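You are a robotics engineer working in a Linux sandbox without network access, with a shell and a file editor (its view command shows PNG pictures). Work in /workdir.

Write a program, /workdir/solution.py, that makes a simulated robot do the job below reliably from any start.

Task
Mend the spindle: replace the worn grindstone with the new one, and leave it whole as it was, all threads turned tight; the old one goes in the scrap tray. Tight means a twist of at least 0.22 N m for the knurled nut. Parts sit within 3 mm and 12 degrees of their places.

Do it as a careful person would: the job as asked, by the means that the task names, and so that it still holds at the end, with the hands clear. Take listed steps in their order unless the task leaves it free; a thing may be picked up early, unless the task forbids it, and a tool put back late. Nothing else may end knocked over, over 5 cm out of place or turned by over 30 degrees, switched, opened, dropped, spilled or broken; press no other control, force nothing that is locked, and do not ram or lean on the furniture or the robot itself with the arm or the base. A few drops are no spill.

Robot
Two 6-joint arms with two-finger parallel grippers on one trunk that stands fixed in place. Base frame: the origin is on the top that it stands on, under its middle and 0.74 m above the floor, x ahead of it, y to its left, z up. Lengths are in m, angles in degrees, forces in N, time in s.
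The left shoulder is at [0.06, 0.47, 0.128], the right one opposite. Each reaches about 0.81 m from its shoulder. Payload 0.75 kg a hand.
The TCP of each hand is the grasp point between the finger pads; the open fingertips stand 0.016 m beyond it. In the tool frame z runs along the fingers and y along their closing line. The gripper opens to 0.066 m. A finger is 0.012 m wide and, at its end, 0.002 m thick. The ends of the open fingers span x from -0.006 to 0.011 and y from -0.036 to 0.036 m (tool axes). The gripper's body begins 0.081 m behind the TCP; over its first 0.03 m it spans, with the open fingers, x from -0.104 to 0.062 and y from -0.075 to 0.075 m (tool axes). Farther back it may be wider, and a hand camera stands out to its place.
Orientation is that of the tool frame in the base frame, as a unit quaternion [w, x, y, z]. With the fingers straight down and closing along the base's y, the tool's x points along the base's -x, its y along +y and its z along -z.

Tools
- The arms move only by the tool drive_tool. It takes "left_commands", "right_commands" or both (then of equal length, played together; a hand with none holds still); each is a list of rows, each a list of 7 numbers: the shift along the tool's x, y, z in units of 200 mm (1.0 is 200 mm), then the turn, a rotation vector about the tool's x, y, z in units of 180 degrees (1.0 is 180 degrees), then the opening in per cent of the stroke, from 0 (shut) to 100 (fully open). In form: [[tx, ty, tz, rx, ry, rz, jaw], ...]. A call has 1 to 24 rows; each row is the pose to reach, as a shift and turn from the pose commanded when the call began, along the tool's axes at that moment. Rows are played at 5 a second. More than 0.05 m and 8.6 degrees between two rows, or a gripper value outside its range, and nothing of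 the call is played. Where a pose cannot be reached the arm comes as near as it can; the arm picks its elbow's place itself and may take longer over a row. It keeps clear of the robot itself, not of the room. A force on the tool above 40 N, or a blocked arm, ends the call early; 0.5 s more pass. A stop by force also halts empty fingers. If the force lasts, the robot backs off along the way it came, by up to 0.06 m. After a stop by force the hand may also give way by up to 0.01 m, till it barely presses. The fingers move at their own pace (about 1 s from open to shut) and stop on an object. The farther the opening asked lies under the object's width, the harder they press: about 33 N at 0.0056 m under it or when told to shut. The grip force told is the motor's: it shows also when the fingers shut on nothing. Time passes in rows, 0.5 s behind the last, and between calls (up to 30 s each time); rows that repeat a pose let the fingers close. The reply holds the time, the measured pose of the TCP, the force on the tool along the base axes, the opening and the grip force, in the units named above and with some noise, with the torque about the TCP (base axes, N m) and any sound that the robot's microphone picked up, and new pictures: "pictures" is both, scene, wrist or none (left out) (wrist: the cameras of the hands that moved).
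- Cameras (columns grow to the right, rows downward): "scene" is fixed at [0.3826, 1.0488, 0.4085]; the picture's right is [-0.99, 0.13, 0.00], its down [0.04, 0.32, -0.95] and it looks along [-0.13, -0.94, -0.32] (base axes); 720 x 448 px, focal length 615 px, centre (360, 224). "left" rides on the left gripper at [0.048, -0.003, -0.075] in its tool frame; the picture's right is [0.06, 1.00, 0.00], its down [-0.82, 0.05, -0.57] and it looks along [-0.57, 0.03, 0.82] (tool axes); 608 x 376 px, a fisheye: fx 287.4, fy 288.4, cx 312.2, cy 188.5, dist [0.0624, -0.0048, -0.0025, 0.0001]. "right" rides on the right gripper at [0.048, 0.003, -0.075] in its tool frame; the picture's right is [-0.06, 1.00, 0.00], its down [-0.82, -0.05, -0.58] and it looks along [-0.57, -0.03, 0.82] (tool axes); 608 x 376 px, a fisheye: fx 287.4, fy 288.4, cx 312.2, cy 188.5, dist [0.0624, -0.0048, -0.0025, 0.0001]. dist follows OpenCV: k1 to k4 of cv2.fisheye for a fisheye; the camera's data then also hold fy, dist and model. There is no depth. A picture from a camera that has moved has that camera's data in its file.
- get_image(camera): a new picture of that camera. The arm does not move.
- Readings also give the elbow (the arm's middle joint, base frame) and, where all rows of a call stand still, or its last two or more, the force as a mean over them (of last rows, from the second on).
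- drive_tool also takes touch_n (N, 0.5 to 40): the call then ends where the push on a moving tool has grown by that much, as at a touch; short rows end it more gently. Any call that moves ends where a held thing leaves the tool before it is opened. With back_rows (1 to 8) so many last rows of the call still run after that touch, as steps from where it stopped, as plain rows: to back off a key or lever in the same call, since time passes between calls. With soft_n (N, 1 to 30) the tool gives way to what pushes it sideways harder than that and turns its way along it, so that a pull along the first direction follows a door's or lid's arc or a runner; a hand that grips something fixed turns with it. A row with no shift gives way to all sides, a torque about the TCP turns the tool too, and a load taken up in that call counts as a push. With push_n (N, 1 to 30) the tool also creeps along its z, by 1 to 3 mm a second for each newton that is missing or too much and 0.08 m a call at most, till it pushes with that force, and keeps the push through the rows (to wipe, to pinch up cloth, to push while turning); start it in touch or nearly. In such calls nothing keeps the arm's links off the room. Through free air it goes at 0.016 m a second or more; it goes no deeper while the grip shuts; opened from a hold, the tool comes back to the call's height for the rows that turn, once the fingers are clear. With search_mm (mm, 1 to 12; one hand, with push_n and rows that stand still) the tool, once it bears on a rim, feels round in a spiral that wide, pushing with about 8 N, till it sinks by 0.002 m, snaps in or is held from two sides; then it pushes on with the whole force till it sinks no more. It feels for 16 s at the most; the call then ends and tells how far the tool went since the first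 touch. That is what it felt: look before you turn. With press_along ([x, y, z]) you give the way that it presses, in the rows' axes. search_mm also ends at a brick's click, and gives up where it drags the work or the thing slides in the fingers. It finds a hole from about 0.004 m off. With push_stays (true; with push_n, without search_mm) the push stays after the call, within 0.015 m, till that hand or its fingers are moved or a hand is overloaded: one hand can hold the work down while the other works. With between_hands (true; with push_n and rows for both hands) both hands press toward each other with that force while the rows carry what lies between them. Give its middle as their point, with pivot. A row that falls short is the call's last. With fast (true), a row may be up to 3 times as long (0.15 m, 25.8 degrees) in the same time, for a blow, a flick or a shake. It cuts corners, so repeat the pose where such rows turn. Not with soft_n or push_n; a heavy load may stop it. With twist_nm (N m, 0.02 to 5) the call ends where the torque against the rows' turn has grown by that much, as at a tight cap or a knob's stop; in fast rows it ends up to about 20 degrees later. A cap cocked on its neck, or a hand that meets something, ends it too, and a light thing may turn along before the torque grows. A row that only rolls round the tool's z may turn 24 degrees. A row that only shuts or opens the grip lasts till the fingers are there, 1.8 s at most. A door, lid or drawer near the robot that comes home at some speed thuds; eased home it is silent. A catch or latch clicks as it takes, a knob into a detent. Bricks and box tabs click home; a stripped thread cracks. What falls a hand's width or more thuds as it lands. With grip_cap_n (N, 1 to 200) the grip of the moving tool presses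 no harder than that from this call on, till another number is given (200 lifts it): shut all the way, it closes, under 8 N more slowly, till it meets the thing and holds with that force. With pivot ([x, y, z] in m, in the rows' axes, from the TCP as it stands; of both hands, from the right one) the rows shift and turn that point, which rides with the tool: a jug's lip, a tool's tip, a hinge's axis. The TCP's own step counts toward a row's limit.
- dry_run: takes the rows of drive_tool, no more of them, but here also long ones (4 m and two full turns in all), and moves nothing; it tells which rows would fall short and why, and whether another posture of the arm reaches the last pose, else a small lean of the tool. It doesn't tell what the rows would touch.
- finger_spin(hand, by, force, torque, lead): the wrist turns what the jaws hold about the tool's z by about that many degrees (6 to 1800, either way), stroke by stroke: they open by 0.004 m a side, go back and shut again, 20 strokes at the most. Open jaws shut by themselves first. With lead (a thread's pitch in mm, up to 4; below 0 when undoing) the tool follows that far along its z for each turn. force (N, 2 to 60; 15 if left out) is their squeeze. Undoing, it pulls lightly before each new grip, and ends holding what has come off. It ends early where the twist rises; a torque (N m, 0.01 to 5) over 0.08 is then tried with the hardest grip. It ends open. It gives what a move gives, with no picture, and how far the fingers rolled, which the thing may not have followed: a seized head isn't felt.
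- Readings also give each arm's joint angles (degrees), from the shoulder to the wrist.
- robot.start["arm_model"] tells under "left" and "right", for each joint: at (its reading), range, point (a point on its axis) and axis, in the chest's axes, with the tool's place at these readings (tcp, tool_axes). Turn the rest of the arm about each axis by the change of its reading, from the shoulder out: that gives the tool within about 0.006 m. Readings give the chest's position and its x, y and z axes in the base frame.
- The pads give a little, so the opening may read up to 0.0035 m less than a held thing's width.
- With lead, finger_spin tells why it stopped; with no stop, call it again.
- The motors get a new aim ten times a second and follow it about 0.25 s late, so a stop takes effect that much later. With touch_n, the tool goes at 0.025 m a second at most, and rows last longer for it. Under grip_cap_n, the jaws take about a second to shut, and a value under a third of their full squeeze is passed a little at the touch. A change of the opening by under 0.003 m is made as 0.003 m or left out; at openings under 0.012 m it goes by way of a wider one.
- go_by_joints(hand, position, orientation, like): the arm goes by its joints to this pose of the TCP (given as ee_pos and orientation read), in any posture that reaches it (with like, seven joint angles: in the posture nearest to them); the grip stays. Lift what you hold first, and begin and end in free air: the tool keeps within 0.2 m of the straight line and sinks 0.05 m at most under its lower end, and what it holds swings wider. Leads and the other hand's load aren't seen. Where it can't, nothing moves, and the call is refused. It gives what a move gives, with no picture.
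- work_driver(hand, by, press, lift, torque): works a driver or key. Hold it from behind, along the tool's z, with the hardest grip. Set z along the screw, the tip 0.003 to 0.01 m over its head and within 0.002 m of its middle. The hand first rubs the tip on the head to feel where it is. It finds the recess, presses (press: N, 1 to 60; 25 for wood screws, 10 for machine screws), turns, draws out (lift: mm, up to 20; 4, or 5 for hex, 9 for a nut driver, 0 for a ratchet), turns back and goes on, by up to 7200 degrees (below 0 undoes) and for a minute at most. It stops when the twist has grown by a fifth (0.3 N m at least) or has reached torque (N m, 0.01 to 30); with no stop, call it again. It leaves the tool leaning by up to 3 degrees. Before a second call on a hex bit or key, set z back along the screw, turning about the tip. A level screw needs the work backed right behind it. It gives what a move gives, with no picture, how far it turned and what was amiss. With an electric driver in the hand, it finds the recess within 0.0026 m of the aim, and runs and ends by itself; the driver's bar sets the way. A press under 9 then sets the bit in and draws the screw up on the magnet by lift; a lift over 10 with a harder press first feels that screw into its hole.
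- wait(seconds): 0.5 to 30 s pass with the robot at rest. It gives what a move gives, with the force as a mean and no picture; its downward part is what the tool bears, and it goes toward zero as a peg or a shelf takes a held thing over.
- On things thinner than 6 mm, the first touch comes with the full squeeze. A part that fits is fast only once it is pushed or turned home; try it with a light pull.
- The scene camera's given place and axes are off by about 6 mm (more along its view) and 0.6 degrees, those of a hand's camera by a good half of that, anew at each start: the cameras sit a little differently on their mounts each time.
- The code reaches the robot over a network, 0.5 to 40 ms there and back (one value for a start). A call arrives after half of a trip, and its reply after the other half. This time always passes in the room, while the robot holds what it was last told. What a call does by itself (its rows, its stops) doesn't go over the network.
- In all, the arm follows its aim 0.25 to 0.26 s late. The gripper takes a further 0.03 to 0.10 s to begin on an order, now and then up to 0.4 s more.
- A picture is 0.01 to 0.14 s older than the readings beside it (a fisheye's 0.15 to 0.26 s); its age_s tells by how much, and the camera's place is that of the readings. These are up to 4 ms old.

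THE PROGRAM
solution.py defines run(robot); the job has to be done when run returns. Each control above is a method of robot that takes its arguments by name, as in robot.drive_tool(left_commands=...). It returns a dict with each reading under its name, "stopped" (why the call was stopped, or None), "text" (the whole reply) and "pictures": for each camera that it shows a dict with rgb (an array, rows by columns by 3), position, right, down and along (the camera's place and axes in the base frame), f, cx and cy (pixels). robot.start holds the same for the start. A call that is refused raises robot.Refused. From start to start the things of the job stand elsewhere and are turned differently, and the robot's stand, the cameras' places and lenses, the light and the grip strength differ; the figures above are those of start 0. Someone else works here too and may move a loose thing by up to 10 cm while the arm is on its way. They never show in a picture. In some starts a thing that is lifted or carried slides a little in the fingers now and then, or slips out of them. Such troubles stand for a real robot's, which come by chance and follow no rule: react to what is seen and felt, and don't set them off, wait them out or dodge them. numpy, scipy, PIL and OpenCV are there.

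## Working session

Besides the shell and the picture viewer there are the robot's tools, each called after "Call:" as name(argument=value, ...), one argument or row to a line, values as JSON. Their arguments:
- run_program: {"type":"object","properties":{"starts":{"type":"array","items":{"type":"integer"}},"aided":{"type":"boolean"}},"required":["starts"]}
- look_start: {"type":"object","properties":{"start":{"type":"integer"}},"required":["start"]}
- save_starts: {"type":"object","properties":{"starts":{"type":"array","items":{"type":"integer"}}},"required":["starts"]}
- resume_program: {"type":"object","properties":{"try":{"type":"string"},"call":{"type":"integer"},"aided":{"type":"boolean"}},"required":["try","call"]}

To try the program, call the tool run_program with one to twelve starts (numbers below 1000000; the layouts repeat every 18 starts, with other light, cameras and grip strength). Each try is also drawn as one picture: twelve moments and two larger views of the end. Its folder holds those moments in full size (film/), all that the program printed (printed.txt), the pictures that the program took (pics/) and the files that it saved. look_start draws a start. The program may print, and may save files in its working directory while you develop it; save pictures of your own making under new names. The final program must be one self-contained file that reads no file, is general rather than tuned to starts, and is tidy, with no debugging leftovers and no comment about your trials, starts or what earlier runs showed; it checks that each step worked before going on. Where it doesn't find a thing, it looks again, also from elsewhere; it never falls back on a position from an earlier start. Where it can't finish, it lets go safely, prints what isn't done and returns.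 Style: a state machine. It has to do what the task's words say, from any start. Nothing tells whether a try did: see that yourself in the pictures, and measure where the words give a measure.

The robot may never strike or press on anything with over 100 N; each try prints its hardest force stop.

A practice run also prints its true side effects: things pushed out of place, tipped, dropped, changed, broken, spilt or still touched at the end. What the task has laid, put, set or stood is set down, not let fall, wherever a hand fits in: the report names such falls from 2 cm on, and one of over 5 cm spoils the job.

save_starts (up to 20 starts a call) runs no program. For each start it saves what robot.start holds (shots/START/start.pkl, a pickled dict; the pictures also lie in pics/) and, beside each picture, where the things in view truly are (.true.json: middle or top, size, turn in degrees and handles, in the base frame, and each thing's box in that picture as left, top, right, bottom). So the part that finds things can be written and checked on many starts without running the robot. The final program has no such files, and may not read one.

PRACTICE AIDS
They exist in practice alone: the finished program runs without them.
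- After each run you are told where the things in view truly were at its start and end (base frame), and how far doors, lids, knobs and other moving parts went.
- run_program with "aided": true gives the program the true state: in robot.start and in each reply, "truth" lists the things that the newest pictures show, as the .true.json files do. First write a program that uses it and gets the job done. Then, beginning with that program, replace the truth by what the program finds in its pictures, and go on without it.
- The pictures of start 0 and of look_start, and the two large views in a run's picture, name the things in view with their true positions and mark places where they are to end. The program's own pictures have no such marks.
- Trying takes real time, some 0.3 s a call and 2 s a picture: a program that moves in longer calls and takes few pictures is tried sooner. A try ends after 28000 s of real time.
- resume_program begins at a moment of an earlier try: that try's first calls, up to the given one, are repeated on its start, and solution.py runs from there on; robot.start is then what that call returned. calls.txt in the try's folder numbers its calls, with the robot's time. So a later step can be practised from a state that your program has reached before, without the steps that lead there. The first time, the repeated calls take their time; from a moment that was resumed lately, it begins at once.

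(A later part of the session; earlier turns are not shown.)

```bash
cd /workdir; cat dev/src/c_things.py
```

```text
# ------------------------------------------------------------------- the things and their looks

FINGERTIP = 0.016               # beyond the TCP
PAD_MIDDLE = 0.0025             # along the tool's x
FINGER_HALF = 0.005
FULL_OPENING = 0.066
CORNERS = np.array([[-1, -1], [1, -1], [1, 1], [-1, 1]])
PLATE_HALF, PLATE_TOP = np.array([0.0788, 0.0636]), 0.012
SCREW_PLACE = np.array([0.0664, 0.0513])
REST_MIDDLE, REST_HALF, REST_TOP = np.array([0, -0.0465]), np.array([0.0132, 0.0115]), 0.063
COLLAR_RADIUS, COLLAR_TOP = 0.02, 0.061     # the stone lies on it
SHAFT_RADIUS, SHAFT_TOP = 0.006, 0.1115
GUARD_GAP = 55                  # half the angle of its open side
TRAY_HALF, TRAY_RIM, TRAY_FLOOR = np.array([0.065, 0.055]), 0.022, 0.004
LEAFLET_HALF, LEAFLET_TOP, LEAFLET_SLOPE = np.array([0.21, 0.0965]), 0.265, 2.0


@dataclass(eq=False)
class Part:
    """A round part of the spindle.  Its own frame has the origin in the middle of its foot."""
    name: str
    tiers: tuple                # radius and top height of its cylinders, from the widest up
    rings: tuple                # radius and height of the circles that show from above
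    steps: tuple                # and of those that show only on the near side
    colour: tuple               # colour, and the radius and height at which it shows
    bite: float                 # how far the fingertips go below its top
    opening: float              # of the fingers, before they shut on it
    seat: float                 # height of its foot on the spindle
    faintest: float = 0.22      # the least score of its rings in a photo
    place: str = 'spindle'      # or 'table', 'hand', 'tray', 'lost'
    foot: np.ndarray = field(default_factory=lambda: np.zeros(3))
    yaw: float = 0.0            # the guard is open toward its -y
    home: np.ndarray = None     # guard and nut: the pose in which it was found on the spindle
    stance: np.ndarray = None   # and the pose of the hand that held it there
    relays: int = 0             # how often it was set down for a new grip

    @property
    def radius(self):
        return self.tiers[0][0]

    @property
    def height(self):
        return self.tiers[-1][1]

    @property
    def width(self):
        return 2 * self.tiers[-1][0]

    @property
    def pose(self):
        return upright(self.foot, self.yaw)

    def outline(self):
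        return np.vstack([circle(r, z, 16 + int(1500 * r)) for r, z in self.rings + self.steps])

    def hull(self):
        """Points on the rims of its foot and its top."""
        rims = ((self.radius, 0), (self.radius / 2, 0)) + self.tiers
        return np.vstack([circle(r, z, 12)[:, :3] for r, z in rims])

    def grip(self, foot, yaw, lean):
        """The tool pose in which the middle of the pads meets it."""
        tilt = np.radians(lean)
        depth = (self.bite - FINGER_HALF * abs(np.sin(tilt))) / 2
        pad = np.multiply.outer(FINGERTIP - depth / np.cos(tilt), UP) + [PAD_MIDDLE, 0, 0]
        return hand_pose(foot + np.multiply.outer(self.height - depth, UP), yaw, lean, pad)


def spindle_parts():
    """The stack from the bottom up, and the new stone."""
    stone = dict(tiers=((0.029, 0.025),), rings=((0.029, 0.025), (0.0205, 0.025), (0.0075, 0.025)),
                 steps=(), bite=0.018, opening=FULL_OPENING, seat=COLLAR_TOP)
    return (Part('worn stone', colour=None, faintest=0.12, **stone),
            Part('flange', tiers=((0.02, 0.0047), (0.0135, 0.014)),
                 rings=((0.02, 0.0047), (0.0135, 0.014), (0.007, 0.014)), steps=((0.0135, 0.0047),),
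                 colour=None, bite=0.007, opening=0.036, seat=0.086),
            Part('nut', tiers=((0.0167, 0.014),), rings=((0.0167, 0.014), (0.0063, 0.014)),
                 steps=(), colour=('yellow', 0.012, 0.014), bite=0.01, opening=0.048, seat=0.1),
            Part('guard', tiers=((0.0385, 0.112), (0.013, 0.135)),
                 rings=((0.0385, 0.1112), (0.013, 0.1336)), steps=((0.013, 0.1172),),
                 colour=('red', 0.028, 0.115), bite=0.013, opening=0.048, seat=PLATE_TOP),
            Part('new stone', colour=('blue', 0.015, 0.025), place='lost', **stone))


def finger_corners(width, side):
    """Corners of a finger's end in the tool frame, from its back round the tip to its pad."""
    y = width / 2 + 0.0003
    return np.array([[0.013, y + 0.008, -0.005], [0.0081, y + 0.0016, FINGERTIP],
                     [0.0081, y, FINGERTIP], [-0.002, y, FINGERTIP],
                     [-0.0055, y, -0.005]]) * [1, side, 1]


def finger_outline():
    edges = []
    for side in (-1, 1):
        corners = finger_corners(FULL_OPENING, side)[::side]
        for a, b in (corners[0:2], corners[3:5], corners[1:3] if side < 0 else corners[2:4]):
            edges.append(segment(a + (b - a) / 10, b - (b - a) / 10, 14, contrast=1))
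    return np.vstack(edges)


def mask_fingers(photo, width):
    """Mark the fingers in a photo whose pose is given in the tool frame."""
    height, breadth = photo.free.shape
    for side in (-1, 1):
        corners = finger_corners(width, side)
        corners[[0, 4]] += 2 * (corners[[0, 4]] - corners[[1, 3]])
        edge = photo.pixels(corners)
        border = 0 if side < 0 else breadth
        shape = np.int32(np.r_[edge, [[edge[4, 0], height], [border, height],
                                      [border, min(edge[0, 1], edge[1, 1] + 15)]]])
        cv2.fillPoly(photo.free, [shape], 0)
        cv2.polylines(photo.free, [shape], True, 0, 7)


def mask_part(photo, part, pose):
    shape = cv2.convexHull(np.int32(photo.pixels(apply(pose, part.hull()))))
    cv2.fillPoly(photo.free, [shape], 0)
    cv2.polylines(photo.free, [shape], True, 0, 15)


def unhidden(outline, photo, pose, tiers):
    """The points of an outline that no cylinder (radius, top height) on its axis hides."""
    points = outline[:, :3]
    sight = apply(inverse(pose), photo.pose[None, :3, 3]) - points
    nearest = -(points * sight)[:, :2].sum(axis=1) / (sight[:, :2] ** 2).sum(axis=1)
    hidden, own = np.zeros(len(points), bool), distance(points, [0, 0])
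    for radius, top in tiers:
        share = np.clip(nearest, 0, np.maximum((top - points[:, 2]) / sight[:, 2], 0))
        passing = distance(points + share[:, None] * sight, [0, 0])
        hidden |= (passing < np.minimum(radius + 0.001, own - 1e-5)) & (points[:, 2] < top - 0.0015)
    return outline[~hidden]


def ring_map(photo, points, cell, radii):
    """How well circles of these radii round each point of a level grid lie on edges."""
    pixels = photo.pixels(points)
    across, down = slopes(blur(sample(photo.rgb, pixels), 0.9))
    floor = (2 * photo.grain) ** 2
    weight = photo.shows(pixels) / ((across ** 2 + down ** 2).sum(axis=2) + floor)
    directions = ((across + 1j * down) ** 2).sum(axis=2) * weight
    maps = []
    for radius in radii:
        x, y, _ = np.moveaxis(grid(*[span(radius + 3 * cell, cell)] * 2), -1, 0)
        band = np.exp(-0.5 * ((np.hypot(x, y) - radius) / max(0.7 * cell, 0.02 * radius)) ** 2)
        kernel = np.complex64(band / band.sum() * np.exp(-2j * np.arctan2(y, x)))
        maps.append(fftconvolve(directions, kernel, 'same').real)
    return maps


def shows_colour(photo, part, poses):
    """Share of the visible top that has the part's colour, or none if the part has none."""
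    name, radius, height = part.colour or (None, 0.8 * part.rings[1][0], part.height)
    pixels = photo.pixels(apply(poses, circle(radius, height, 16)[:, :3]))
    rgb, shown = sample(photo.rgb, pixels), photo.shows(pixels)
    if name:
        share = colour_share(rgb, name)
    else:
        share = np.min([1 - colour_share(rgb, other) for other in ('red', 'blue')], axis=0)
    return (share * shown).sum(axis=-1) / np.maximum(shown.sum(axis=-1), 8)


def part_guesses(photo, part, near, reach, count=4):
    """Likely poses of a part that stands at the height of `near`, the best first."""
    cell = np.clip(photo.pixel_size(near + part.height * UP), 0.0006, 0.0014)
    offsets = span(reach + part.radius, cell)
    feet = grid(offsets, offsets) + near
    maps = []
    for height in {z for _, z in part.rings}:
        maps += ring_map(photo, feet + height * UP, cell, [r for r, z in part.rings if z == height])
    score = np.exp(np.log(np.maximum(maps, 0.03)).mean(axis=0)).astype(np.float32)
    peaks = (score == cv2.dilate(score, np.ones((9, 9)))) & (score > 0.07)
    peaks &= distance(feet, near) <= reach
    if not peaks.any():
        return []
    poses = upright(feet[peaks])
    score = score[peaks] * shows_colour(photo, part, poses)
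    return [(score[k], poses[k]) for k in np.argsort(-score)[:count] if score[k] > 0.05]


def fit_part(photo, part, pose, cov, search=0):
    """Refine the pose of a part, with `cov` for its top.  Returns it and a quality up to 1."""
    shaft = ((SHAFT_RADIUS, SHAFT_TOP - pose[2, 3]),) if part.place == 'spindle' else ()
    outline = unhidden(part.outline(), photo, pose, part.tiers + shaft)
    outline[:, 2] -= part.height
    top = upright(part.height * UP)
    fit = align(photo, outline, pose @ top, cov, search)
    pose = fit.pose @ inverse(top)
    radii = np.linalg.norm(outline[:, :2], axis=1)
    weakest = min(fit.quality(np.isclose(radii, radius)) for radius, _ in part.rings)
    colour = min(1, 2 * shows_colour(photo, part, pose[None])[0])
    return pose, colour * min(1, 2 * fit.shown.mean()) * (2 * fit.quality() + weakest) / 3


def guard_fit(photo, guard, foot, yaws):
    """For each yaw: how well the guard's open side then agrees with the red of its wall."""
    wall = np.array([circle(guard.radius, z, 120)[:, :3] for z in (0.012, 0.024, 0.036)])
    sight = photo.pose[:2, 3] - foot[:2] - wall[0, :, :2]
    facing = (sight * wall[0, :, :2]).sum(axis=1) / np.linalg.norm(sight, axis=1) / guard.radius
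    pixels = photo.pixels(wall + foot)
    red = (2 * sample(colour_share(photo.rgb, 'red'), pixels) - 1) * photo.shows(pixels)
    is_open = abs(wrapped(heading(wall[0]) - np.c_[yaws] + 90)) < GUARD_GAP
    return np.where(is_open, -1, 1) @ (red.mean(axis=0) * np.maximum(facing - 0.2, 0))


def sides(corners, count):
    """The outlines of a polygon's sides, short of its corners."""
    ends = zip(corners, np.roll(corners, -1, axis=0))
    return [segment(a + (b - a) / 16, b - (b - a) / 16, count) for a, b in ends]


def spindle_outline(photo, pose, stack):
    """What a camera sees of the edges of the spindle, with a stack of parts on it."""
    eye = apply(inverse(pose), photo.pose[None, :3, 3])[0]
    edges = [circle(0.0045, 0.0135, 12, screw, contrast=1) for screw in SCREW_PLACE * CORNERS]
    edges += [side for side in sides(np.c_[PLATE_HALF * CORNERS, np.full(4, PLATE_TOP)], 24)
              if np.cross(side[0, 3:6], eye - side[0, :3])[2] > -0.0035]
    tiers = [(0.027, COLLAR_TOP - 0.008), (COLLAR_RADIUS, COLLAR_TOP), (SHAFT_RADIUS, SHAFT_TOP)]
    tiers += [(radius, part.seat + top) for part in stack for radius, top in part.tiers]
    if any(part.name == 'guard' for part in stack):
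        edges.append(stack[-1].outline() + [0, 0, PLATE_TOP, 0, 0, 0, 0])
    else:
        edges += sides(np.c_[REST_HALF * CORNERS + REST_MIDDLE, np.full(4, REST_TOP)], 8)
        edges += [circle(COLLAR_RADIUS, COLLAR_TOP, 40), circle(0.005, SHAFT_TOP, 40)]
    return unhidden(np.vstack(edges), photo, pose, tiers)


def plate_guess(photo, axis):
    """The pose of the plate, but for half a turn, from the place of its axis."""
    cell = 0.0015
    offsets = span(0.125, cell)
    pixels = photo.pixels(grid(offsets, offsets, PLATE_TOP) + axis)
    shown = photo.shows(pixels)
    grey = np.log(sample(photo.rgb, pixels).mean(axis=2) + 20)
    spots = np.clip(blur(grey, 5) - blur(grey, 1.5), 0, 0.4) * shown
    edges = [blur(np.tanh(abs(slope) * 30) * shown, 1) for slope in slopes(blur(grey, 1))]
    shifts = grid(span(0.012, cell), span(0.012, cell)).reshape(-1, 3)
    screws, corners = (np.c_[half * CORNERS, np.zeros(4)] for half in (SCREW_PLACE, PLATE_HALF))
    rim = np.vstack(sides(corners, 12))
    best = (-1, None)
    for yaw in range(0, 180, 2):
        poses = upright(shifts, yaw)
        at_screws, at_rim = (apply(poses, p[:, :3])[..., :2] / cell + len(offsets) // 2
                             for p in (screws, rim))
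        way = abs(rim[:, 3:6] @ poses[0, :3, :3].T)
        on_edge = sample(edges[0], at_rim) * way[:, 1] + sample(edges[1], at_rim) * way[:, 0]
        score = sample(spots, at_screws).sum(axis=1) + on_edge.mean(axis=1)
        if score.max() > best[0]:
            best = score.max(), upright(axis + shifts[score.argmax()], yaw)
    return best[1]


def find_tray(photo, near, reach):
    """The tray's pose, and the share of it that was seen."""
    cell = 0.002 + reach / 150
    offsets = span(reach + 0.09, cell)
    points = grid(offsets + near[0], offsets + near[1], TRAY_RIM - 0.004)
    pixels = photo.pixels(points)
    yellow = sample(colour_share(photo.rgb, 'yellow'), pixels)
    evidence = (2 * yellow - 1) * photo.shows(pixels)
    patch = grid(span(0.09, cell), span(0.09, cell))
    aside = 0.1 * distance(points, near) + (distance(points, near) > reach)
    best = (None, -1)
    for yaw in range(0, 180, 6):
        inside = (abs(patch @ about(2, np.radians(yaw)))[..., :2] < TRAY_HALF).all(axis=2)
        score = fftconvolve(evidence, np.float32(inside / inside.sum()), 'same')
        k = np.unravel_index(np.argmax(score - aside), score.shape)
        if score[k] > best[1]:
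            best = upright(points[k] * [1, 1, 0], yaw), score[k]
    return best


def shows_tray(photo, pose):
    """Whether what a photo shows of the tray's supposed place is all yellow."""
    floor = grid(*(span(half - 0.008, 0.004) for half in TRAY_HALF), TRAY_FLOOR)
    pixels = photo.pixels(apply(pose, floor))
    yellow = sample(colour_share(photo.rgb, 'yellow'), pixels)[photo.shows(pixels)]
    return len(yellow) > 20 and yellow.mean() > 0.8


def print_map(photo, known):
    """1 where a photo shows print on bright paper, -1 where not, 0 over the known things."""
    def morphed(image, operation, size):
        disc = cv2.getStructuringElement(cv2.MORPH_ELLIPSE, (size, size))
        return cv2.morphologyEx(np.uint8(image), operation, disc).astype(np.float32)

    shown = photo.free.copy()
    for points in known:
        cv2.fillPoly(shown, [cv2.convexHull(np.int32(photo.pixels(points)))], 0)
    grey = photo.rgb.mean(axis=2)
    bright = 0.6 * np.percentile(grey[shown > 0], 75)
    ink = False
    for size, contrast in ((13, 0.07), (95, 0.3)):
        paper = morphed(grey * shown, cv2.MORPH_CLOSE, size)
        ink |= (paper - grey > contrast * paper + 2 * photo.grain) & (paper > bright)
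    filled = morphed(morphed(ink * shown, cv2.MORPH_CLOSE, 45), cv2.MORPH_OPEN, 9)
    return blur((2 * filled - 1) * shown, 2)


def find_leaflet(photos, spindle, known):
    """The pose of the leaflet's stand, which faces the spindle; None where none is near."""
    (half, depth), top = LEAFLET_HALF, LEAFLET_TOP
    x, z, _ = grid(np.linspace(0.015 - half, half - 0.015, 13),
                   np.linspace(0.012, top - 0.012, 8)).reshape(-1, 3).T
    face = np.c_[x, z / LEAFLET_SLOPE - depth, z]
    around = np.r_[face[:13] - [0, 0.015, 0.012], face[::13] - [0.025, 0, 0],
                   face[12::13] + [0.025, 0, 0]]
    points = np.r_[face, around]
    weights = np.r_[np.ones(len(face)), -np.ones(len(around))] / len(face)
    maps = [print_map(photo, known) for photo in photos]

    def scores(poses):
        total, placed = np.zeros(len(poses)), apply(poses, points)
        for photo, printed in zip(photos, maps):
            eye = apply(inverse(poses), photo.pose[None, :3, 3])[:, 0] - face.mean(axis=0)
            facing = np.clip(eye @ [0, -LEAFLET_SLOPE, 1] / np.linalg.norm(eye, axis=1), 0, 1)
            seen = sample(printed, photo.pixels(placed), cv2.BORDER_CONSTANT)
            total += facing * (seen @ weights)
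        return total

    places = grid(span(0.6, 0.025), span(0.6, 0.025)).reshape(-1, 3)
    places = places[abs(distance(places, [0, 0]) - 0.38) < 0.22]
    poses = np.vstack([upright(places + spindle, heading(places) - 90 + turn)
                       for turn in span(48, 12)])
    for step in (0.012, 0.005):
        best = poses[np.argmax(scores(poses))]
        shifts = grid(span(3 * step, step), span(3 * step, step)).reshape(-1, 3)
        poses = best @ np.vstack([upright(shifts, turn) for turn in span(900 * step, 300 * step)])
    score = scores(poses)
    return poses[np.argmax(score)] if score.max() > 0.3 else None


def bare_table(photos, spindle, points):
    """Which points of a grid some photo shows to be plain table top, like that at the spindle."""
    bare = np.zeros(points.shape[:2], bool)
    for photo in photos:
        pixels = photo.pixels(points)
        shade = np.log(blur(sample(photo.rgb, pixels), 0.8) + 10)
        plain = photo.shows(pixels) & (np.hypot(*slopes(shade)).max(axis=2) < 0.035)
        plain &= distance(points, photo.pose[:3, 3]) < 1.5 * photo.pose[2, 3]
        near = plain & (abs(distance(points, spindle) - 0.14) < 0.04)
        if near.sum() > 100:
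            change = shade - np.median(shade[near], axis=0)
            alike = (np.ptp(change, axis=2) < 0.05) & (abs(change.mean(axis=2)) < 0.3)
            bare |= plain & alike
    return bare
```

```bash
cd /workdir; cat dev/src/d_arm.py dev/src/e_room.py
```

```text
# ---------------------------------------------------------------------------------------- arm

ROW_TURN = 8.0                  # the most that a plain row may turn
SWING_INWARD = 76.7             # farther toward the middle, the arm would meet the trunk
PLAY = np.radians([0.3, 0.7, 0.75, 0.25, 0.4, 0.15])    # lost motion where a joint reverses


class Arm:
    """One arm.  Its poses are true ones: the readings corrected by the learnt joint offsets."""

    def __init__(self, robot, side):
        self.robot, self.side, self.reading = robot, side, robot.start
        self.sign = 1 if side == 'left' else -1
        model = robot.start['arm_model'][side]
        self.shoulder = np.add(robot.start['chest position'], model['point'][1])
        self.limits = np.radians(np.delete(model['range'], 2, axis=0))
        self.limits[0] = np.sort(self.sign * np.radians([-SWING_INWARD, 100]))
        self.limits[2, 0] = ELBOW_BEND + np.radians(12)
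        self.rest_pose = hand_pose([0.3, 0.42 * self.sign, 0.325], 0, 0)
        self.given_mount = inverse(self.read_pose()) @ camera_pose(robot.start['pictures'][side])
        self.mount = self.given_mount
        self.offsets = np.zeros(6)
        self.aim = self.read_joints()
        self.slack = np.zeros(6)    # where each joint's aim stands within its play
        self.opening = FULL_OPENING
        self.load = None            # the part in the hand
        self.hold = np.eye(4)       # and its pose in the tool frame

    def read(self, name):
        return self.reading[f'{self.side}_{name}']

    def read_pose(self):
        w, x, y, z = self.read('orientation')
        return frame(Rotation.from_quat([x, y, z, w]).as_matrix(), np.array(self.read('ee_pos')))

    def read_joints(self):
        return joints_of(self.shoulder, self.read_pose())

    def pose(self):
        return pose_of(self.shoulder, self.read_joints() + self.offsets)

    def height(self):
        return self.pose()[2, 3]

    def twist(self):
        """The torque on the tool about its own axis."""
        return np.dot(self.read('ft_torque'), self.read_pose()[:3, 2])

    def joints_for(self, pose):
        return joints_of(self.shoulder, pose) - self.offsets

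    def leeway(self, q):
        """Degrees to the nearest joint limit."""
        return np.degrees(np.minimum(q - self.limits[:, 0], self.limits[:, 1] - q).min(axis=-1))

    def drive(self, aims, **options):
        """Play one row for each set of joint aims.  Returns whether a twist limit ended it."""
        poses = pose_of(self.shoulder, np.asarray(aims))
        while len(poses):
            base = inverse(pose_of(self.shoulder, self.aim))
            steps = np.array([step_of(base @ pose) for pose in poses[:24]])
            steps = steps[np.cumsum(np.linalg.norm(steps[:, :3], axis=1) > 2.8) == 0]
            rows = np.c_[steps[:, 3:] / 0.2, steps[:, :3] / np.pi,
                         np.full(len(steps), 100 * self.opening / FULL_OPENING)]
            options[f'{self.side}_commands'] = rows.tolist()
            self.reading = self.robot.drive_tool(**options)
            end, poses = poses[len(steps) - 1], poses[len(steps):]
            stop, miss = self.reading['stopped'], np.linalg.norm((self.read_pose() - end)[:3, 3])
            if not stop and 'out of reach' in self.reading['text'] and miss > 0.025:
                stop = 'out of reach'
            if stop:
                self.aim, self.slack = self.read_joints(), np.zeros(6)
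                if 'torque grew' in stop:
                    return True
                raise Setback(f'the {self.side} arm did not get there: {stop}')
            self.aim = joints_of(self.shoulder, end)
        return False

    def follow(self, path, pace=0.035, turn=ROW_TURN, rest=0, **options):
        """Make the joints read as a path says, by `pace` metres and `turn` degrees a row.

        The aims lead by as much as the joints trail now, and take up the play at reversals."""
        trail, corners = self.aim - self.slack - self.read_joints(), [self.aim]
        for q, change in zip(path, np.diff(np.vstack([self.read_joints(), path]), axis=0)):
            moves = abs(change) > np.radians(0.08)
            self.slack = np.where(moves, np.sign(change) * PLAY / 2, self.slack)
            corners.append(q + trail + self.slack)
        fine = np.linspace(corners[:-1], corners[1:], 12, axis=1).reshape(-1, 6)
        poses = pose_of(self.shoulder, fine)
        shifts = np.linalg.norm(np.diff(poses[:, :3, 3], axis=0), axis=1)
        turns = angle_between(poses[:-1], poses[1:])
        time = np.r_[0, np.cumsum(np.maximum(shifts / pace, turns / turn) + 1e-9)]
        moments = np.linspace(0, time[-1], int(np.ceil(time[-1])) + 1)[1:]
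        rows = np.array([np.interp(moments, time, joint) for joint in fine.T]).T
        if turn > ROW_TURN:
            options['fast'] = True
        return self.drive(np.r_[rows, np.tile(rows[-1], (rest, 1))], **options)

    def move(self, rise, degrees=0.0, axis=np.zeros(3), **options):
        """Raise the tool, and turn it about the vertical through the point `axis`."""
        count = int(max(abs(rise) / 0.01, abs(degrees) / 8)) + 1
        share = np.arange(1, count + 1) / count
        change = upright(axis + np.outer(share, rise * UP), share * degrees) @ upright(-axis)
        path = self.joints_for(change @ self.pose())
        if self.leeway(path).min() < min(0, self.leeway(self.read_joints()) - 0.5):
            raise Setback(f'the {self.side} arm is at the end of its reach')
        return self.follow(path, **options)

    def steer(self, pose):
        """One step toward a pose nearby."""
        self.follow([0.2 * self.read_joints() + 0.8 * self.joints_for(pose)], pace=0.01)

    def settle(self, pose):
        """Come down to a pose from just above it, till the tool is well centred there."""
        for attempt in range(5):
            for height in (0.01, 0.004, -0.001):
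                self.steer(raised(pose, height))
            if distance(self.pose()[:3, 3], pose[:3, 3]) < 0.0007 + 0.0002 * attempt:
                return

    def push(self):
        """The upward force on the tool."""
        return self.read('wrist_force')[2]

    def sink(self, pose, depth):
        """One step down, staying over a pose."""
        self.steer(raised(pose, self.height() - pose[2, 3] - depth))

    def lower(self, pose, push=5.0):
        """Go on down to a pose in short steps.  Returns whether something holds the tool up.

        That shows as a rise of the force by about `push`, or by less if the step falls short."""
        forces = [1.5]
        for _ in range(60):
            height, aim = self.height(), self.aim
            step = min(height - pose[2, 3] + 0.0005, 0.005)
            if step < 0.0017:
                break
            self.sink(pose, step)
            share = np.clip((height - self.height()) / (0.8 * step), 0, 1)
            if self.push() - max(np.median(forces), 1) > push * (0.6 + share):
                self.drive([aim + share * (self.aim - aim)])
                return True
            forces.append(self.push())
        return False

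    def press(self, pose, force):
        """Press down at a pose and ease off again.  Returns whether a snap was heard."""
        aim, slack, snapped = self.aim, self.slack, False
        for _ in range(25):
            self.sink(pose, 0.0025 if self.push() < force - 10 else 0.0017)
            snapped = 'snap' in str(self.reading.get('heard'))
            if snapped or self.push() > force:
                break
        self.drive([aim])
        self.slack = slack
        return snapped

    def comes_up(self, pull):
        """Pull lightly at what the fingers grip, and ease off again if it stays."""
        aim, slack, height = self.aim, self.slack, self.height()
        for _ in range(5):
            self.move(0.003)
            if self.height() - height > 0.0035:
                return True
            if -self.push() > pull:
                break
        self.drive([aim])
        self.slack = slack
        return False

    def set_fingers(self, opening):
        self.opening = opening
        self.drive([self.aim] * 2)

    def grips(self, part):
        return self.opening == 0 and -0.004 < self.read('width') - part.width < 0.0025

    def place_photo(self, photo):
        photo.pose = pose_of(self.shoulder, photo.joints + self.offsets) @ self.mount
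        return photo

    def photo_of(self, picture):
        photo = Photo(picture, self.mount)
        mask_fingers(photo, self.read('width'))
        photo.joints = joints_of(self.shoulder, camera_pose(picture) @ inverse(self.given_mount))
        return self.place_photo(photo)

    def picture(self):
        return self.robot.get_image(camera=self.side)['pictures'][self.side]

    def photo(self):
        return self.photo_of(self.picture())

    def fit_mount(self, pictures):
        """Find how the camera sits on the hand from the outline of the open fingers."""
        brightest = np.max([picture['rgb'] for picture in pictures], axis=0)
        photo = Photo(dict(pictures[0], rgb=brightest), self.given_mount)
        fit = align(photo, finger_outline(), np.eye(4), spread(0.25, 0.003), 28, pieces=2)
        if fit.quality() < 0.7:
            raise Setback(f'the {self.side} camera does not show the fingertips')
        self.mount = inverse(fit.pose) @ self.given_mount


class Calibration:
    """Kalman filter for the arms' joint offsets and the spindle's pose, fed with its pictures."""

    def __init__(self, arms, guard):
        self.arms, self.guard = arms, guard
        self.state = np.zeros(15)
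        self.cov = np.diag(np.r_[np.radians([0.8, 0.8, 1, 2, 2, 3.5] * 2), 0.04, 0.04, 0.2] ** 2)
        self.last_joints = {}

    def spindle(self, state=None):
        x, y, yaw = (self.state if state is None else state)[12:]
        return upright([x, y, 0], np.degrees(yaw))

    def learn(self, arm, photo, near):
        """Take in a photo that may show the guarded spindle near a point.  Returns if it did."""
        guesses = part_guesses(arm.place_photo(photo), self.guard, near, 0.09, 1)
        if not guesses or guesses[0][0] < 0.15:
            return False
        guess = plate_guess(photo, guesses[0][1][:3, 3] * [1, 1, 0])
        if not self.last_joints:
            self.state[12:] = *guess[:2, 3], np.radians(heading(guess[:3, 0]))
        own = 6 * self.arms.index(arm) + np.arange(6)
        cov = self.cov.copy()
        moved = np.linalg.norm(photo.joints - self.last_joints.get(arm, photo.joints))
        cov[own, own] += np.radians(0.02 + 0.15 * moved) ** 2

        def seen(state):
            camera = pose_of(arm.shoulder, photo.joints + state[own]) @ arm.mount
            return inverse(camera) @ self.spindle(state)

        slope = np.array([step_of(inverse(seen(self.state)) @ seen(self.state + d)) / 1e-5
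                          for d in 1e-5 * np.eye(15)]).T
        prior = slope @ cov @ slope.T + spread(0.05, 0.0002)
        pose = self.spindle()
        start = min((step_of(inverse(pose) @ guess @ upright(np.zeros(3), yaw))
                     for yaw in (0, 180)), key=np.linalg.norm)
        outline = spindle_outline(photo, pose @ nudge(start), [self.guard])
        fit = align(photo, outline, pose, prior, search=10, start=start)
        if fit.quality() < 0.55 or fit.match.sum() < 80:
            return False
        gain = cov @ slope.T @ np.linalg.inv(prior)
        self.state = self.state + gain @ fit.step
        self.cov = cov - gain @ (prior - fit.cov) @ gain.T
        self.last_joints[arm] = photo.joints
        for k, each in enumerate(self.arms):
            each.offsets = self.state[6 * k:6 * k + 6]
        return True


# --------------------------------------------------------------------------------------- room

YAWS = np.arange(-180, 180, 10)
LEANS = np.arange(-20, 41, 5)
LINK_RADIUS = 0.035
CLEAR_HEIGHT = SHAFT_TOP + 0.023    # of a carried part's foot over the spindle


@dataclass
class Block:
    """An obstacle: an upright box with rounded corners, or a wedge with its ridge along x."""
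    pose: np.ndarray
    radius: float
    top: float
    half: tuple = (0, 0)
    ridge: float = None         # where the wedge is highest, along y

    def gap(self, x, y, z):
        (cos, sin, _), (x0, y0, _) = self.pose[:3, 0].tolist(), self.pose[:3, 3].tolist()
        x, y = x - x0, y - y0
        wide, deep = x, y
        if any(self.half):
            x, y = cos * x + sin * y, cos * y - sin * x
            wide, deep = np.maximum(abs(x) - self.half[0], 0), np.maximum(abs(y) - self.half[1], 0)
        gap = np.maximum(np.sqrt(wide * wide + deep * deep) - self.radius, z - self.top)
        for side in (-1, 1) if self.ridge else ():
            run, rise = self.half[1] - side * self.ridge, self.top
            beyond = (side * rise * (y - self.ridge) + run * (z - rise)) / np.hypot(run, rise)
            gap = np.maximum(gap, beyond - self.radius)
        return gap

    def hull(self, margin):
        rings = [circle(self.radius + margin, z, 12, corner)[:, :3]
                 for corner in CORNERS * self.half for z in (0, min(self.top, 0.2))]
        return apply(self.pose, np.vstack(rings))


def arm_spheres(arm, q, opening):
    """Middles and radii of spheres that cover the hand and the arm."""
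    fingers = [(PAD_MIDDLE, side * (opening / 2 + out), z, radius) for side in (-1, 1)
               for out, z, radius in ((0.002, 0.01, 0.006), (0.007, -0.008, 0.01),
                                      (0.012, -0.03, 0.017), (0.018, -0.06, 0.026))]
    body = [(x, y, -0.101, 0.022) for x in (-0.085, -0.02, 0.045) for y in (-0.056, 0, 0.056)]
    back = [(x, y, -0.15, 0.04) for x in (-0.065, 0.035) for y in (-0.035, 0.035)]
    hand = np.array(fingers + body + back + [(0.06, 0, -0.085, 0.028), (0, 0, -WRIST_TO_TCP, 0.05)])
    middles = apply(pose_of(arm.shoulder, q), hand[:, :3])
    wrist, elbow = middles[..., -1:, :], elbow_of(arm.shoulder, q)[..., None, :]
    links = (elbow + np.c_[[0, 0.25, 0.5, 0.75]] * (wrist - elbow),
             elbow + np.c_[[0.2, 0.4]] * (arm.shoulder - elbow))
    return np.concatenate([middles, *links], axis=-2), np.r_[hand[:, 3], [LINK_RADIUS] * 6]


class Room:
    """What is known to stand on the table, and how the arms keep clear of it."""

    def __init__(self, arms, parts):
        self.arms, self.parts = arms, parts
        self.spindle = self.tray = self.leaflet = None
        self.ground = LEAFLET_TOP - 0.01    # the hands stay above this till the leaflet is placed
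        self.spots = np.zeros((0, 3))       # on bare table

    def stack(self):
        return [part for part in self.parts if part.place == 'spindle']

    def seat(self, part):
        return self.spindle[:3, 3] + part.seat * UP

    def blocks(self, ignoring=()):
        blocks = [Block(np.eye(4), 0.05, 1.0)]
        for arm in self.arms:
            base = upright(arm.shoulder * [1, 1, 0])
            blocks += [Block(base, 0.1, 0.02), Block(base, 0.075, 0.18)]
        if self.spindle is not None:
            blocks += [Block(self.spindle, 0, 0.015, PLATE_HALF),
                       Block(self.spindle, 0.027, COLLAR_TOP),
                       Block(self.spindle, 0.008, SHAFT_TOP),
                       Block(self.spindle @ upright([*REST_MIDDLE, 0]), 0, REST_TOP, REST_HALF)]
        if self.tray is not None and 'tray' not in ignoring:
            blocks.append(Block(self.tray, 0, TRAY_RIM, TRAY_HALF))
        if self.leaflet is not None:
            ridge = LEAFLET_TOP / LEAFLET_SLOPE - LEAFLET_HALF[1]
            blocks.append(Block(self.leaflet, 0.005, LEAFLET_TOP, LEAFLET_HALF, ridge))
        for part in self.parts:
            if part.place not in ('hand', 'lost') and part not in ignoring:
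                blocks += [Block(part.pose, radius, top) for radius, top in part.tiers]
        return blocks

    def gaps(self, points, ignoring=()):
        x, y, z = np.moveaxis(points, -1, 0).astype(np.float32, order='C')
        return np.min([block.gap(x, y, z) for block in self.blocks(ignoring)], axis=0)

    def arm_gaps(self, arm, q, opening, ignoring=()):
        middles, radii = arm_spheres(arm, q, opening)
        over_ground = middles[..., 2] + 0.005 - np.where(radii == LINK_RADIUS, 0, self.ground)
        return np.minimum(self.gaps(middles, ignoring), over_ground) - radii, radii

    def cost(self, arm, poses, opening=FULL_OPENING, ignoring=()):
        """How awkward tool poses are; infinite where the arm cannot take them."""
        q = arm.joints_for(poses)
        leeway, cost = arm.leeway(q), np.full(poses.shape[:-2], np.inf)
        within = leeway > 1.4
        gaps, radii = self.arm_gaps(arm, q[within], opening, ignoring)
        cramped = (np.maximum(1 - gaps / np.minimum(2 * radii, 0.04), 0) ** 2).sum(axis=-1)
        cost[within] = np.where(gaps.min(axis=-1) > 0, cramped, np.inf)
        return cost + np.maximum(1 - leeway / 6, 0) ** 2 + 0.3 * (q[..., 5] / np.pi) ** 2

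    def handling_cost(self, arm, part, poses, foot):
        """The cost of holding a part that stands at `foot`, and of lifting it from there."""
        ignoring = [part]
        if distance(foot, self.spindle[:3, 3]) < 0.02:
            ignoring += self.stack()
        if distance(foot, self.tray[:3, 3]) < TRAY_HALF[1]:
            ignoring.append('tray')
        lean = np.degrees(np.arcsin(poses[..., 2, 0]))
        return ((lean / np.where(lean < 0, 12, 22)) ** 2
                + self.cost(arm, poses, part.opening, ignoring)
                + self.cost(arm, raised(poses, CLEAR_HEIGHT - foot[2]), part.width, ignoring))

    def clearance(self, arm, path):
        """The least gap that the arm and its load keep on a path."""
        gap = self.arm_gaps(arm, path, arm.read('width'))[0].min()
        if arm.load:
            points = apply(pose_of(arm.shoulder, path + arm.offsets) @ arm.hold, arm.load.hull())
            gap = min(gap, self.gaps(points).min(), points[..., 2].min())
        return gap

    def travel(self, arm, pose):
        """Take an arm straight up as far as needed, across, and straight down to a pose."""
        columns = []
        for end in (arm.pose(), pose):
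            q = arm.joints_for(raised(end, np.arange(0, 0.4, 0.01)))
            leeway = arm.leeway(q)
            columns.append((end[2, 3], q[np.cumsum(leeway < min(0.8, leeway[0] - 0.1)) == 0]))
        routes = []
        for level in np.arange(0, 0.42, 0.01):
            up, down = (q[:1 + max(0, round((level - z) / 0.01))] for z, q in columns)
            across = np.linspace(up[-1], down[-1], 40)
            gap = self.clearance(arm, across)
            routes.append((min(gap, 0.025) - 0.02 * level, gap, up, np.r_[across[1:], down[::-1]]))
            if gap > 0.025:
                break
        _, gap, up, onward = max(routes, key=lambda route: route[0])
        if gap < 0.004:
            raise Setback(f'the {arm.side} arm finds no free way')
        if len(up) > 1:
            arm.follow(up[1:], pace=0.02)
        arm.follow(onward, rest=2)
```

```bash
cd /workdir; sed -n 1,340p dev/src/f_job.py
```

```text
# ---------------------------------------------------------------------------------------- job

PITCH = 0.00175
THREAD_LENGTH = 0.01            # how far above its seat the nut leaves the thread
TIGHT, FIRM = 0.26, 0.33        # N m as read: what is enough, and what is aimed for
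SNAP_FORCE = 35.0               # the hardest press on the guard, N
RELAY = 4.0                     # the cost of setting a part down for a new grip
SETBACKS = 6                    # so often a state may fail
SURVEY = ((0.38, 0.37, -15, 0), (0.27, 0.25, -20, 0), (0.15, 0.2, -15, 18), (0.2, 0.3, -70, 12))
SIGHTS = np.array([[-0.04, 0, 0.18], [-0.055, 0, 0.24], [-0.065, 0, 0.28]])     # in the tool frame
SIGHTS_PAST_LOAD = np.array([[-0.01, side * 0.15, z] for side in (-1, 1) for z in (0.17, 0.22)])


class State(Enum):
    SURVEY = 'find the spindle, the tray and the new stone'
    GAUGE = 'measure where they stand'
    GUARD_OFF = 'take off the guard'
    NUT_OFF = 'unscrew the nut'
    FLANGE_OFF = 'take off the flange'
    WORN_OUT = 'put the worn stone in the scrap tray'
    NEW_IN = 'fit the new stone'
    FLANGE_ON = 'fit the flange'
    NUT_ON = 'start the nut on its thread'
    NUT_DOWN = 'run the nut down'
    NUT_TIGHT = 'tighten the nut'
    GUARD_ON = 'fit the guard'
    CHECK = 'check that all is in place'
    DONE = 'done'


def cheapest(costs):
    """Index of the least of an array of costs."""
    if not np.isfinite(costs).any():
        raise Setback('no pose within reach is clear of the things around')
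    return np.unravel_index(np.argmin(costs), np.shape(costs))


class Job:
    """The state machine.  Each state is a method, which may name a state to go back to."""

    def __init__(self, robot):
        self.robot = robot
        self.arms = [Arm(robot, 'left'), Arm(robot, 'right')]
        self.parts = spindle_parts()
        self.worn, self.flange, self.nut, self.guard, self.new = self.parts
        self.room = Room(self.arms, self.parts)
        self.worker = self.arms[0]      # the arm that is nearer to the spindle
        self.gauged = []                # the arms whose joint offsets have been learnt
        self.views = []                 # (arm, photo) of the survey
        self.stroke = (0, 0)            # the yaws between which the hand turns the nut
        self.nut_lean = 0
        self.setbacks = dict.fromkeys(State, 0)
        self.state = State.SURVEY

    def run(self):
        order = list(State)
        while self.state is not State.DONE and self.setbacks[self.state] < SETBACKS:
            state = self.state
            try:
                self.state = getattr(self, state.name.lower())() or order[order.index(state) + 1]
            except (Setback, self.robot.Refused) as trouble:
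                print(f'Trouble while trying to {state.value}: {trouble}')
                self.attempt(self.recover)
            self.setbacks[state] += order.index(self.state) <= order.index(state)
        if self.state is not State.DONE:
            print('Not done:', '; '.join(s.value for s in order[order.index(self.state):-1]))
        self.leave()

    def attempt(self, action, *arguments):
        try:
            action(*arguments)
        except (Setback, self.robot.Refused) as trouble:
            print(f'Trouble: {trouble}')

    def recover(self):
        """Note what has been dropped, and free the hands that carry nothing."""
        for arm in self.arms:
            if arm.load:
                arm.set_fingers(0)
                if not arm.grips(arm.load):
                    part, arm.load = arm.load, None
                    part.place, part.foot = 'lost', (arm.pose() @ arm.hold)[:3, 3] * [1, 1, 0]
            if not arm.load and arm.opening < FULL_OPENING:
                arm.set_fingers(FULL_OPENING)

    def leave(self):
        """Set down whatever is held, and take both hands out of the way."""
        self.attempt(self.recover)
        for arm in self.arms:
            if arm.load:
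                self.attempt(self.park, arm, 'table')
            if arm.load:
                self.attempt(arm.lower, raised(arm.pose(), -(arm.pose() @ arm.hold)[2, 3] - 0.01))
                self.attempt(self.let_go, arm, 'table')
        for arm in self.arms:
            self.attempt(self.retire, arm)

    # ------------------------------------------------------------------------------- states

    def survey(self):
        self.views = []
        shift = 0.02 * (self.setbacks[State.SURVEY] + self.setbacks[State.GAUGE])
        for arm in self.arms:
            pictures = []
            for x, y, yaw, lean in SURVEY:
                point = [x + shift, (y + shift * np.sin(130 * shift)) * arm.sign, 0.32]
                self.go(arm, hand_pose(point, (yaw + 300 * shift) * arm.sign, lean))
                pictures.append(arm.picture())
            arm.fit_mount(pictures)
            self.views += [(arm, arm.photo_of(picture)) for picture in pictures]
        for part, height in ((self.guard, PLATE_TOP), (self.new, 0)):
            guesses = [guess for _, photo in self.views for guess in part_guesses(
                photo, part, photo.pose[:3, 3] * [1, 1, 0] + [0.05, 0, height], 0.4, 1)]
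            score, pose = max(guesses, key=lambda guess: guess[0], default=(0, None))
            if score < 0.2:
                raise Setback(f'the {part.name} was not seen')
            part.foot = pose[:3, 3]
        self.new.place = 'table'
        self.place_tray([photo for _, photo in self.views], [0.3, 0], 0.55)

    def gauge(self):
        room, guard = self.room, self.guard
        self.worker = min(self.arms, key=lambda arm: distance(arm.shoulder, guard.foot))
        helper = next(arm for arm in self.arms if arm is not self.worker)
        calibration, looks = Calibration(self.arms, guard), []
        for arm, slant in ((helper, 25), (self.worker, 30), (self.worker, 12)):
            point, side = guard.foot + 0.05 * UP, 70 * self.setbacks[State.GAUGE] + arm.sign * 110
            if arm is helper and self.look_costs(arm, point, slant, side)[1].min() > 5:
                continue
            photo = self.look_at(arm, point, slant, side)
            if calibration.learn(arm, photo, guard.foot):
                guard.foot = calibration.spindle()[:3, 3] + PLATE_TOP * UP
                looks = looks or [v for v in self.views if calibration.learn(*v, guard.foot)]
                looks.append((arm, photo))
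            elif arm is self.worker:
                print('The spindle does not show clearly')
                return State.SURVEY if self.setbacks[State.GAUGE] % 2 else State.GAUGE
        self.gauged = list(calibration.last_joints)
        axis, yaw = calibration.spindle()[:3, 3], heading(calibration.spindle()[:3, 0])
        fits = sum(guard_fit(arm.place_photo(photo), guard, axis + PLATE_TOP * UP, [yaw, yaw + 180])
                   for arm, photo in looks)
        guard.yaw = wrapped(yaw + 180 * np.argmax(fits))
        room.spindle = upright(axis, guard.yaw)
        for part in room.stack():
            part.foot = room.seat(part)
        photos = [arm.place_photo(photo) for arm, photo in self.views + looks[-1:]
                  if arm in self.gauged]
        self.place_tray(photos, room.tray[:2, 3], 0.09)
        known = [block.hull(0.012) for block in room.blocks()]
        room.leaflet, room.ground = find_leaflet(photos, axis, known), 0
        points = grid(np.arange(0, 0.6, 0.005), span(0.5, 0.005))
        bare = blur(bare_table(photos, axis, points), 4) > 0.96
        room.spots = points[::4, ::4][bare[::4, ::4]]
        self.choose_stroke()

    def guard_off(self):
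        self.take_off(self.guard)

    def nut_off(self):
        nut = self.nut
        if nut.place == 'lost':
            self.seek(nut)
        if nut.place == 'spindle':
            self.unscrew()
        self.take_off(nut)

    def flange_off(self):
        self.take_off(self.flange)

    def worn_out(self):
        if self.worn.place != 'tray':
            self.let_go(self.bring(self.worn, 'tray'), 'tray')
        self.check_tray()

    def new_in(self):
        self.put_on(self.new)

    def flange_on(self):
        self.put_on(self.flange)

    def nut_on(self):
        arm, nut = self.worker, self.nut
        if nut.place == 'lost':
            self.seek(nut)
        if nut.place == 'spindle':
            self.grip_nut(self.stroke[1])
        else:
            self.bring(nut, 'spindle')
            nut.foot = (arm.pose() @ arm.hold)[:3, 3]
        self.roll_nut(max(self.stroke[0] - self.stroke[1], -200), twist_nm=0.2)
        if arm.comes_up(10):
            arm.load, nut.place = nut, 'hand'
            arm.move(0.02, pace=0.01)
            raise Setback('the nut has not caught the thread')
        arm.load, nut.place = None, 'spindle'

    def nut_down(self):
        for _ in range(self.most_strokes()):
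            near_seat = self.nut_rise() < 0.0015 + PITCH * (self.stroke[1] - self.stroke[0]) / 360
            pace = ROW_TURN if near_seat else self.nut_pace()
            if self.turn_nut(*self.stroke[::-1], turn=pace, twist_nm=0.2):
                if self.nut_rise() < 0.003:
                    return State.NUT_TIGHT
                break
        print('The nut does not come to its seat, and is taken off for a new start')
        self.unscrew()
        return State.NUT_ON

    def nut_tight(self):
        arm, nut = self.worker, self.nut
        self.grip_nut(self.stroke[1])
        at_rest, twist, straining = arm.twist(), 0, 0
        for _ in range(25):
            arm.move(0, -1.2, nut.foot)
            twist = max(twist, at_rest - arm.twist())
            straining += twist > 0.15
            if twist >= FIRM or straining > 7:
                break
        arm.move(0, 1.0, nut.foot)
        arm.set_fingers(nut.opening)
        if not straining:
            return State.NUT_DOWN
        if twist < TIGHT:
            raise Setback(f'the nut took only {twist:.2f} N m')
        arm.move(nut.bite + 0.025, pace=0.012)

    def guard_on(self):
        self.put_on(self.guard)

    def check(self):
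        guard, spindle = self.guard, self.room.spindle
        self.face_guard()
        turned = abs(wrapped(guard.yaw - heading(spindle[:3, 0])))
        if distance(guard.foot, spindle[:3, 3]) > 0.006 or turned > 12:
            print('The guard does not sit in its place')
            self.take(guard, 'spindle')
            return State.GUARD_ON

    # ------------------------------------------------------------------------------ looking

    def go(self, arm, pose):
        for other in self.arms:
            if other is not arm:
                self.retire(other)
        self.room.travel(arm, pose)

    def retire(self, arm):
        if np.linalg.norm((arm.pose() - arm.rest_pose)[:3, 3]) > 0.07:
            self.room.travel(arm, arm.rest_pose)

    def look_costs(self, arm, point, slant=0, side=None):
        """Tool poses that show a point, best from `slant` degrees toward the heading `side`."""
        sights = SIGHTS_PAST_LOAD if arm.load else SIGHTS
        poses = hand_pose(point, YAWS, np.c_[np.arange(-30, 41, 10)], sights[:, None, None])
        eye = (poses @ arm.mount)[..., :3, 3] - point
        askew = np.degrees(np.arctan2(distance(eye, [0, 0]), eye[..., 2])) - slant
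        costs = self.room.cost(arm, poses) + (askew / 20) ** 2 + 2 * np.linalg.norm(eye, axis=-1)
        costs += angle_between(poses, arm.pose()) / 200
        if side is not None:
            costs += (wrapped(heading(eye) - side) / 50) ** 2
        return poses, costs

    def look_at(self, arm, point, slant=0, side=None):
        """Take a photo of a point, with the given arm or else with the one that sees it best."""
        arm = arm or min(self.arms, key=lambda each: self.look_costs(each, point)[1].min()
                         + distance(each.pose()[:3, 3], point))
        if not arm.load and arm.opening < FULL_OPENING:
            arm.set_fingers(FULL_OPENING)
        poses, costs = self.look_costs(arm, point, slant, side)
        self.go(arm, poses[cheapest(costs)])
        return self.check_hold(arm, arm.load) if arm.load else arm.photo()

    def spot(self, photo, part, near, reach):
        """Look for a part in a photo, and note where it stands.  Returns whether it is there."""
        others = [other.foot for other in self.parts
                  if other is not part and other.place in ('table', 'tray')]
        for score, pose in part_guesses(photo, part, near, reach):
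            if score > part.faintest and all(distance(pose[:3, 3], foot) > 0.02 for foot in others):
                pose, quality = fit_part(photo, part, pose, spread(0.1, [0.002, 0.002, 0.003]))
                if quality > 0.3:
                    part.foot = pose[:3, 3]
                    return True
        return False

    def track(self, photo, part):
        """Measure anew where a part on the spindle is.  Returns whether it is there."""
        pose, quality = fit_part(photo, part, part.pose, spread(0.1, 0.002), search=12)
        if quality > 0.3:
            part.foot = pose[:3, 3]
        return quality > 0.3

    def seek(self, part):
        """Find a part that is not where it was: look there, then farther and farther around."""
        last, seat = part.foot * [1, 1, 0], self.room.seat(part)
        part.place = 'lost'
        if distance(last, seat) < 0.03:
            part.place, part.foot = 'spindle', seat + THREAD_LENGTH * UP * (part is self.nut)
            if self.track(self.look_at(self.worker, part.foot + part.height * UP, 15), part):
                return
            part.place, part.foot = 'lost', last
        rings = [circle(r, 0, count)[:, :3] for r, count in ((0, 1), (0.15, 5), (0.3, 9))]
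        for point in last + np.vstack(rings):
            if min(self.look_costs(arm, point)[1].min() for arm in self.arms) < 8:
                photo = self.look_at(None, point)
                if self.spot(photo, part, point, 0.2) or self.spot(
                        photo, part, self.room.seat(self.guard), PLATE_HALF[0]):
                    part.place = 'table'
                    return
        raise Setback(f'the {part.name} is not to be seen')

    def place_tray(self, photos, near, reach):
        pose, share = max((find_tray(photo, near, reach) for photo in photos), key=lambda f: f[1])
        if share < 0.5:
            raise Setback('the tray was not seen')
        self.room.tray = pose

    def face_guard(self):
        """Look at the guard's open side, to learn where it stands and how it is turned."""
        guard, yaws = self.guard, np.arange(-180, 180)
        for turn in (0, 45, -45, 120, -120):
            photo = self.look_at(None, guard.foot + 0.05 * UP, 32, guard.yaw - 90 + turn)
            if not self.spot(photo, guard, guard.foot, 0.12):
                self.seek(guard)
                continue
            fits = guard_fit(photo, guard, guard.foot, yaws)
            best = np.argmax(fits)
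            if fits[best] - fits[abs(wrapped(yaws - yaws[best])) > 15].max() > 1.5:
                guard.yaw = yaws[best]
                return
        raise Setback('the open side of the guard does not show')

    def shaft_looks(self, arm, poses):
        """Tool poses, turned like these, that show the shaft beside the load; and their costs."""
        part = arm.load
        sights = np.array([[0.017, side * (part.radius + 0.035), z]
                           for z in (0.07, 0.09) for side in (-1, 1)])
        looks = frame(poses[..., None, :3, :3], self.room.spindle[:3, 3] + SHAFT_TOP * UP)
        looks = looks @ upright(-sights)
```

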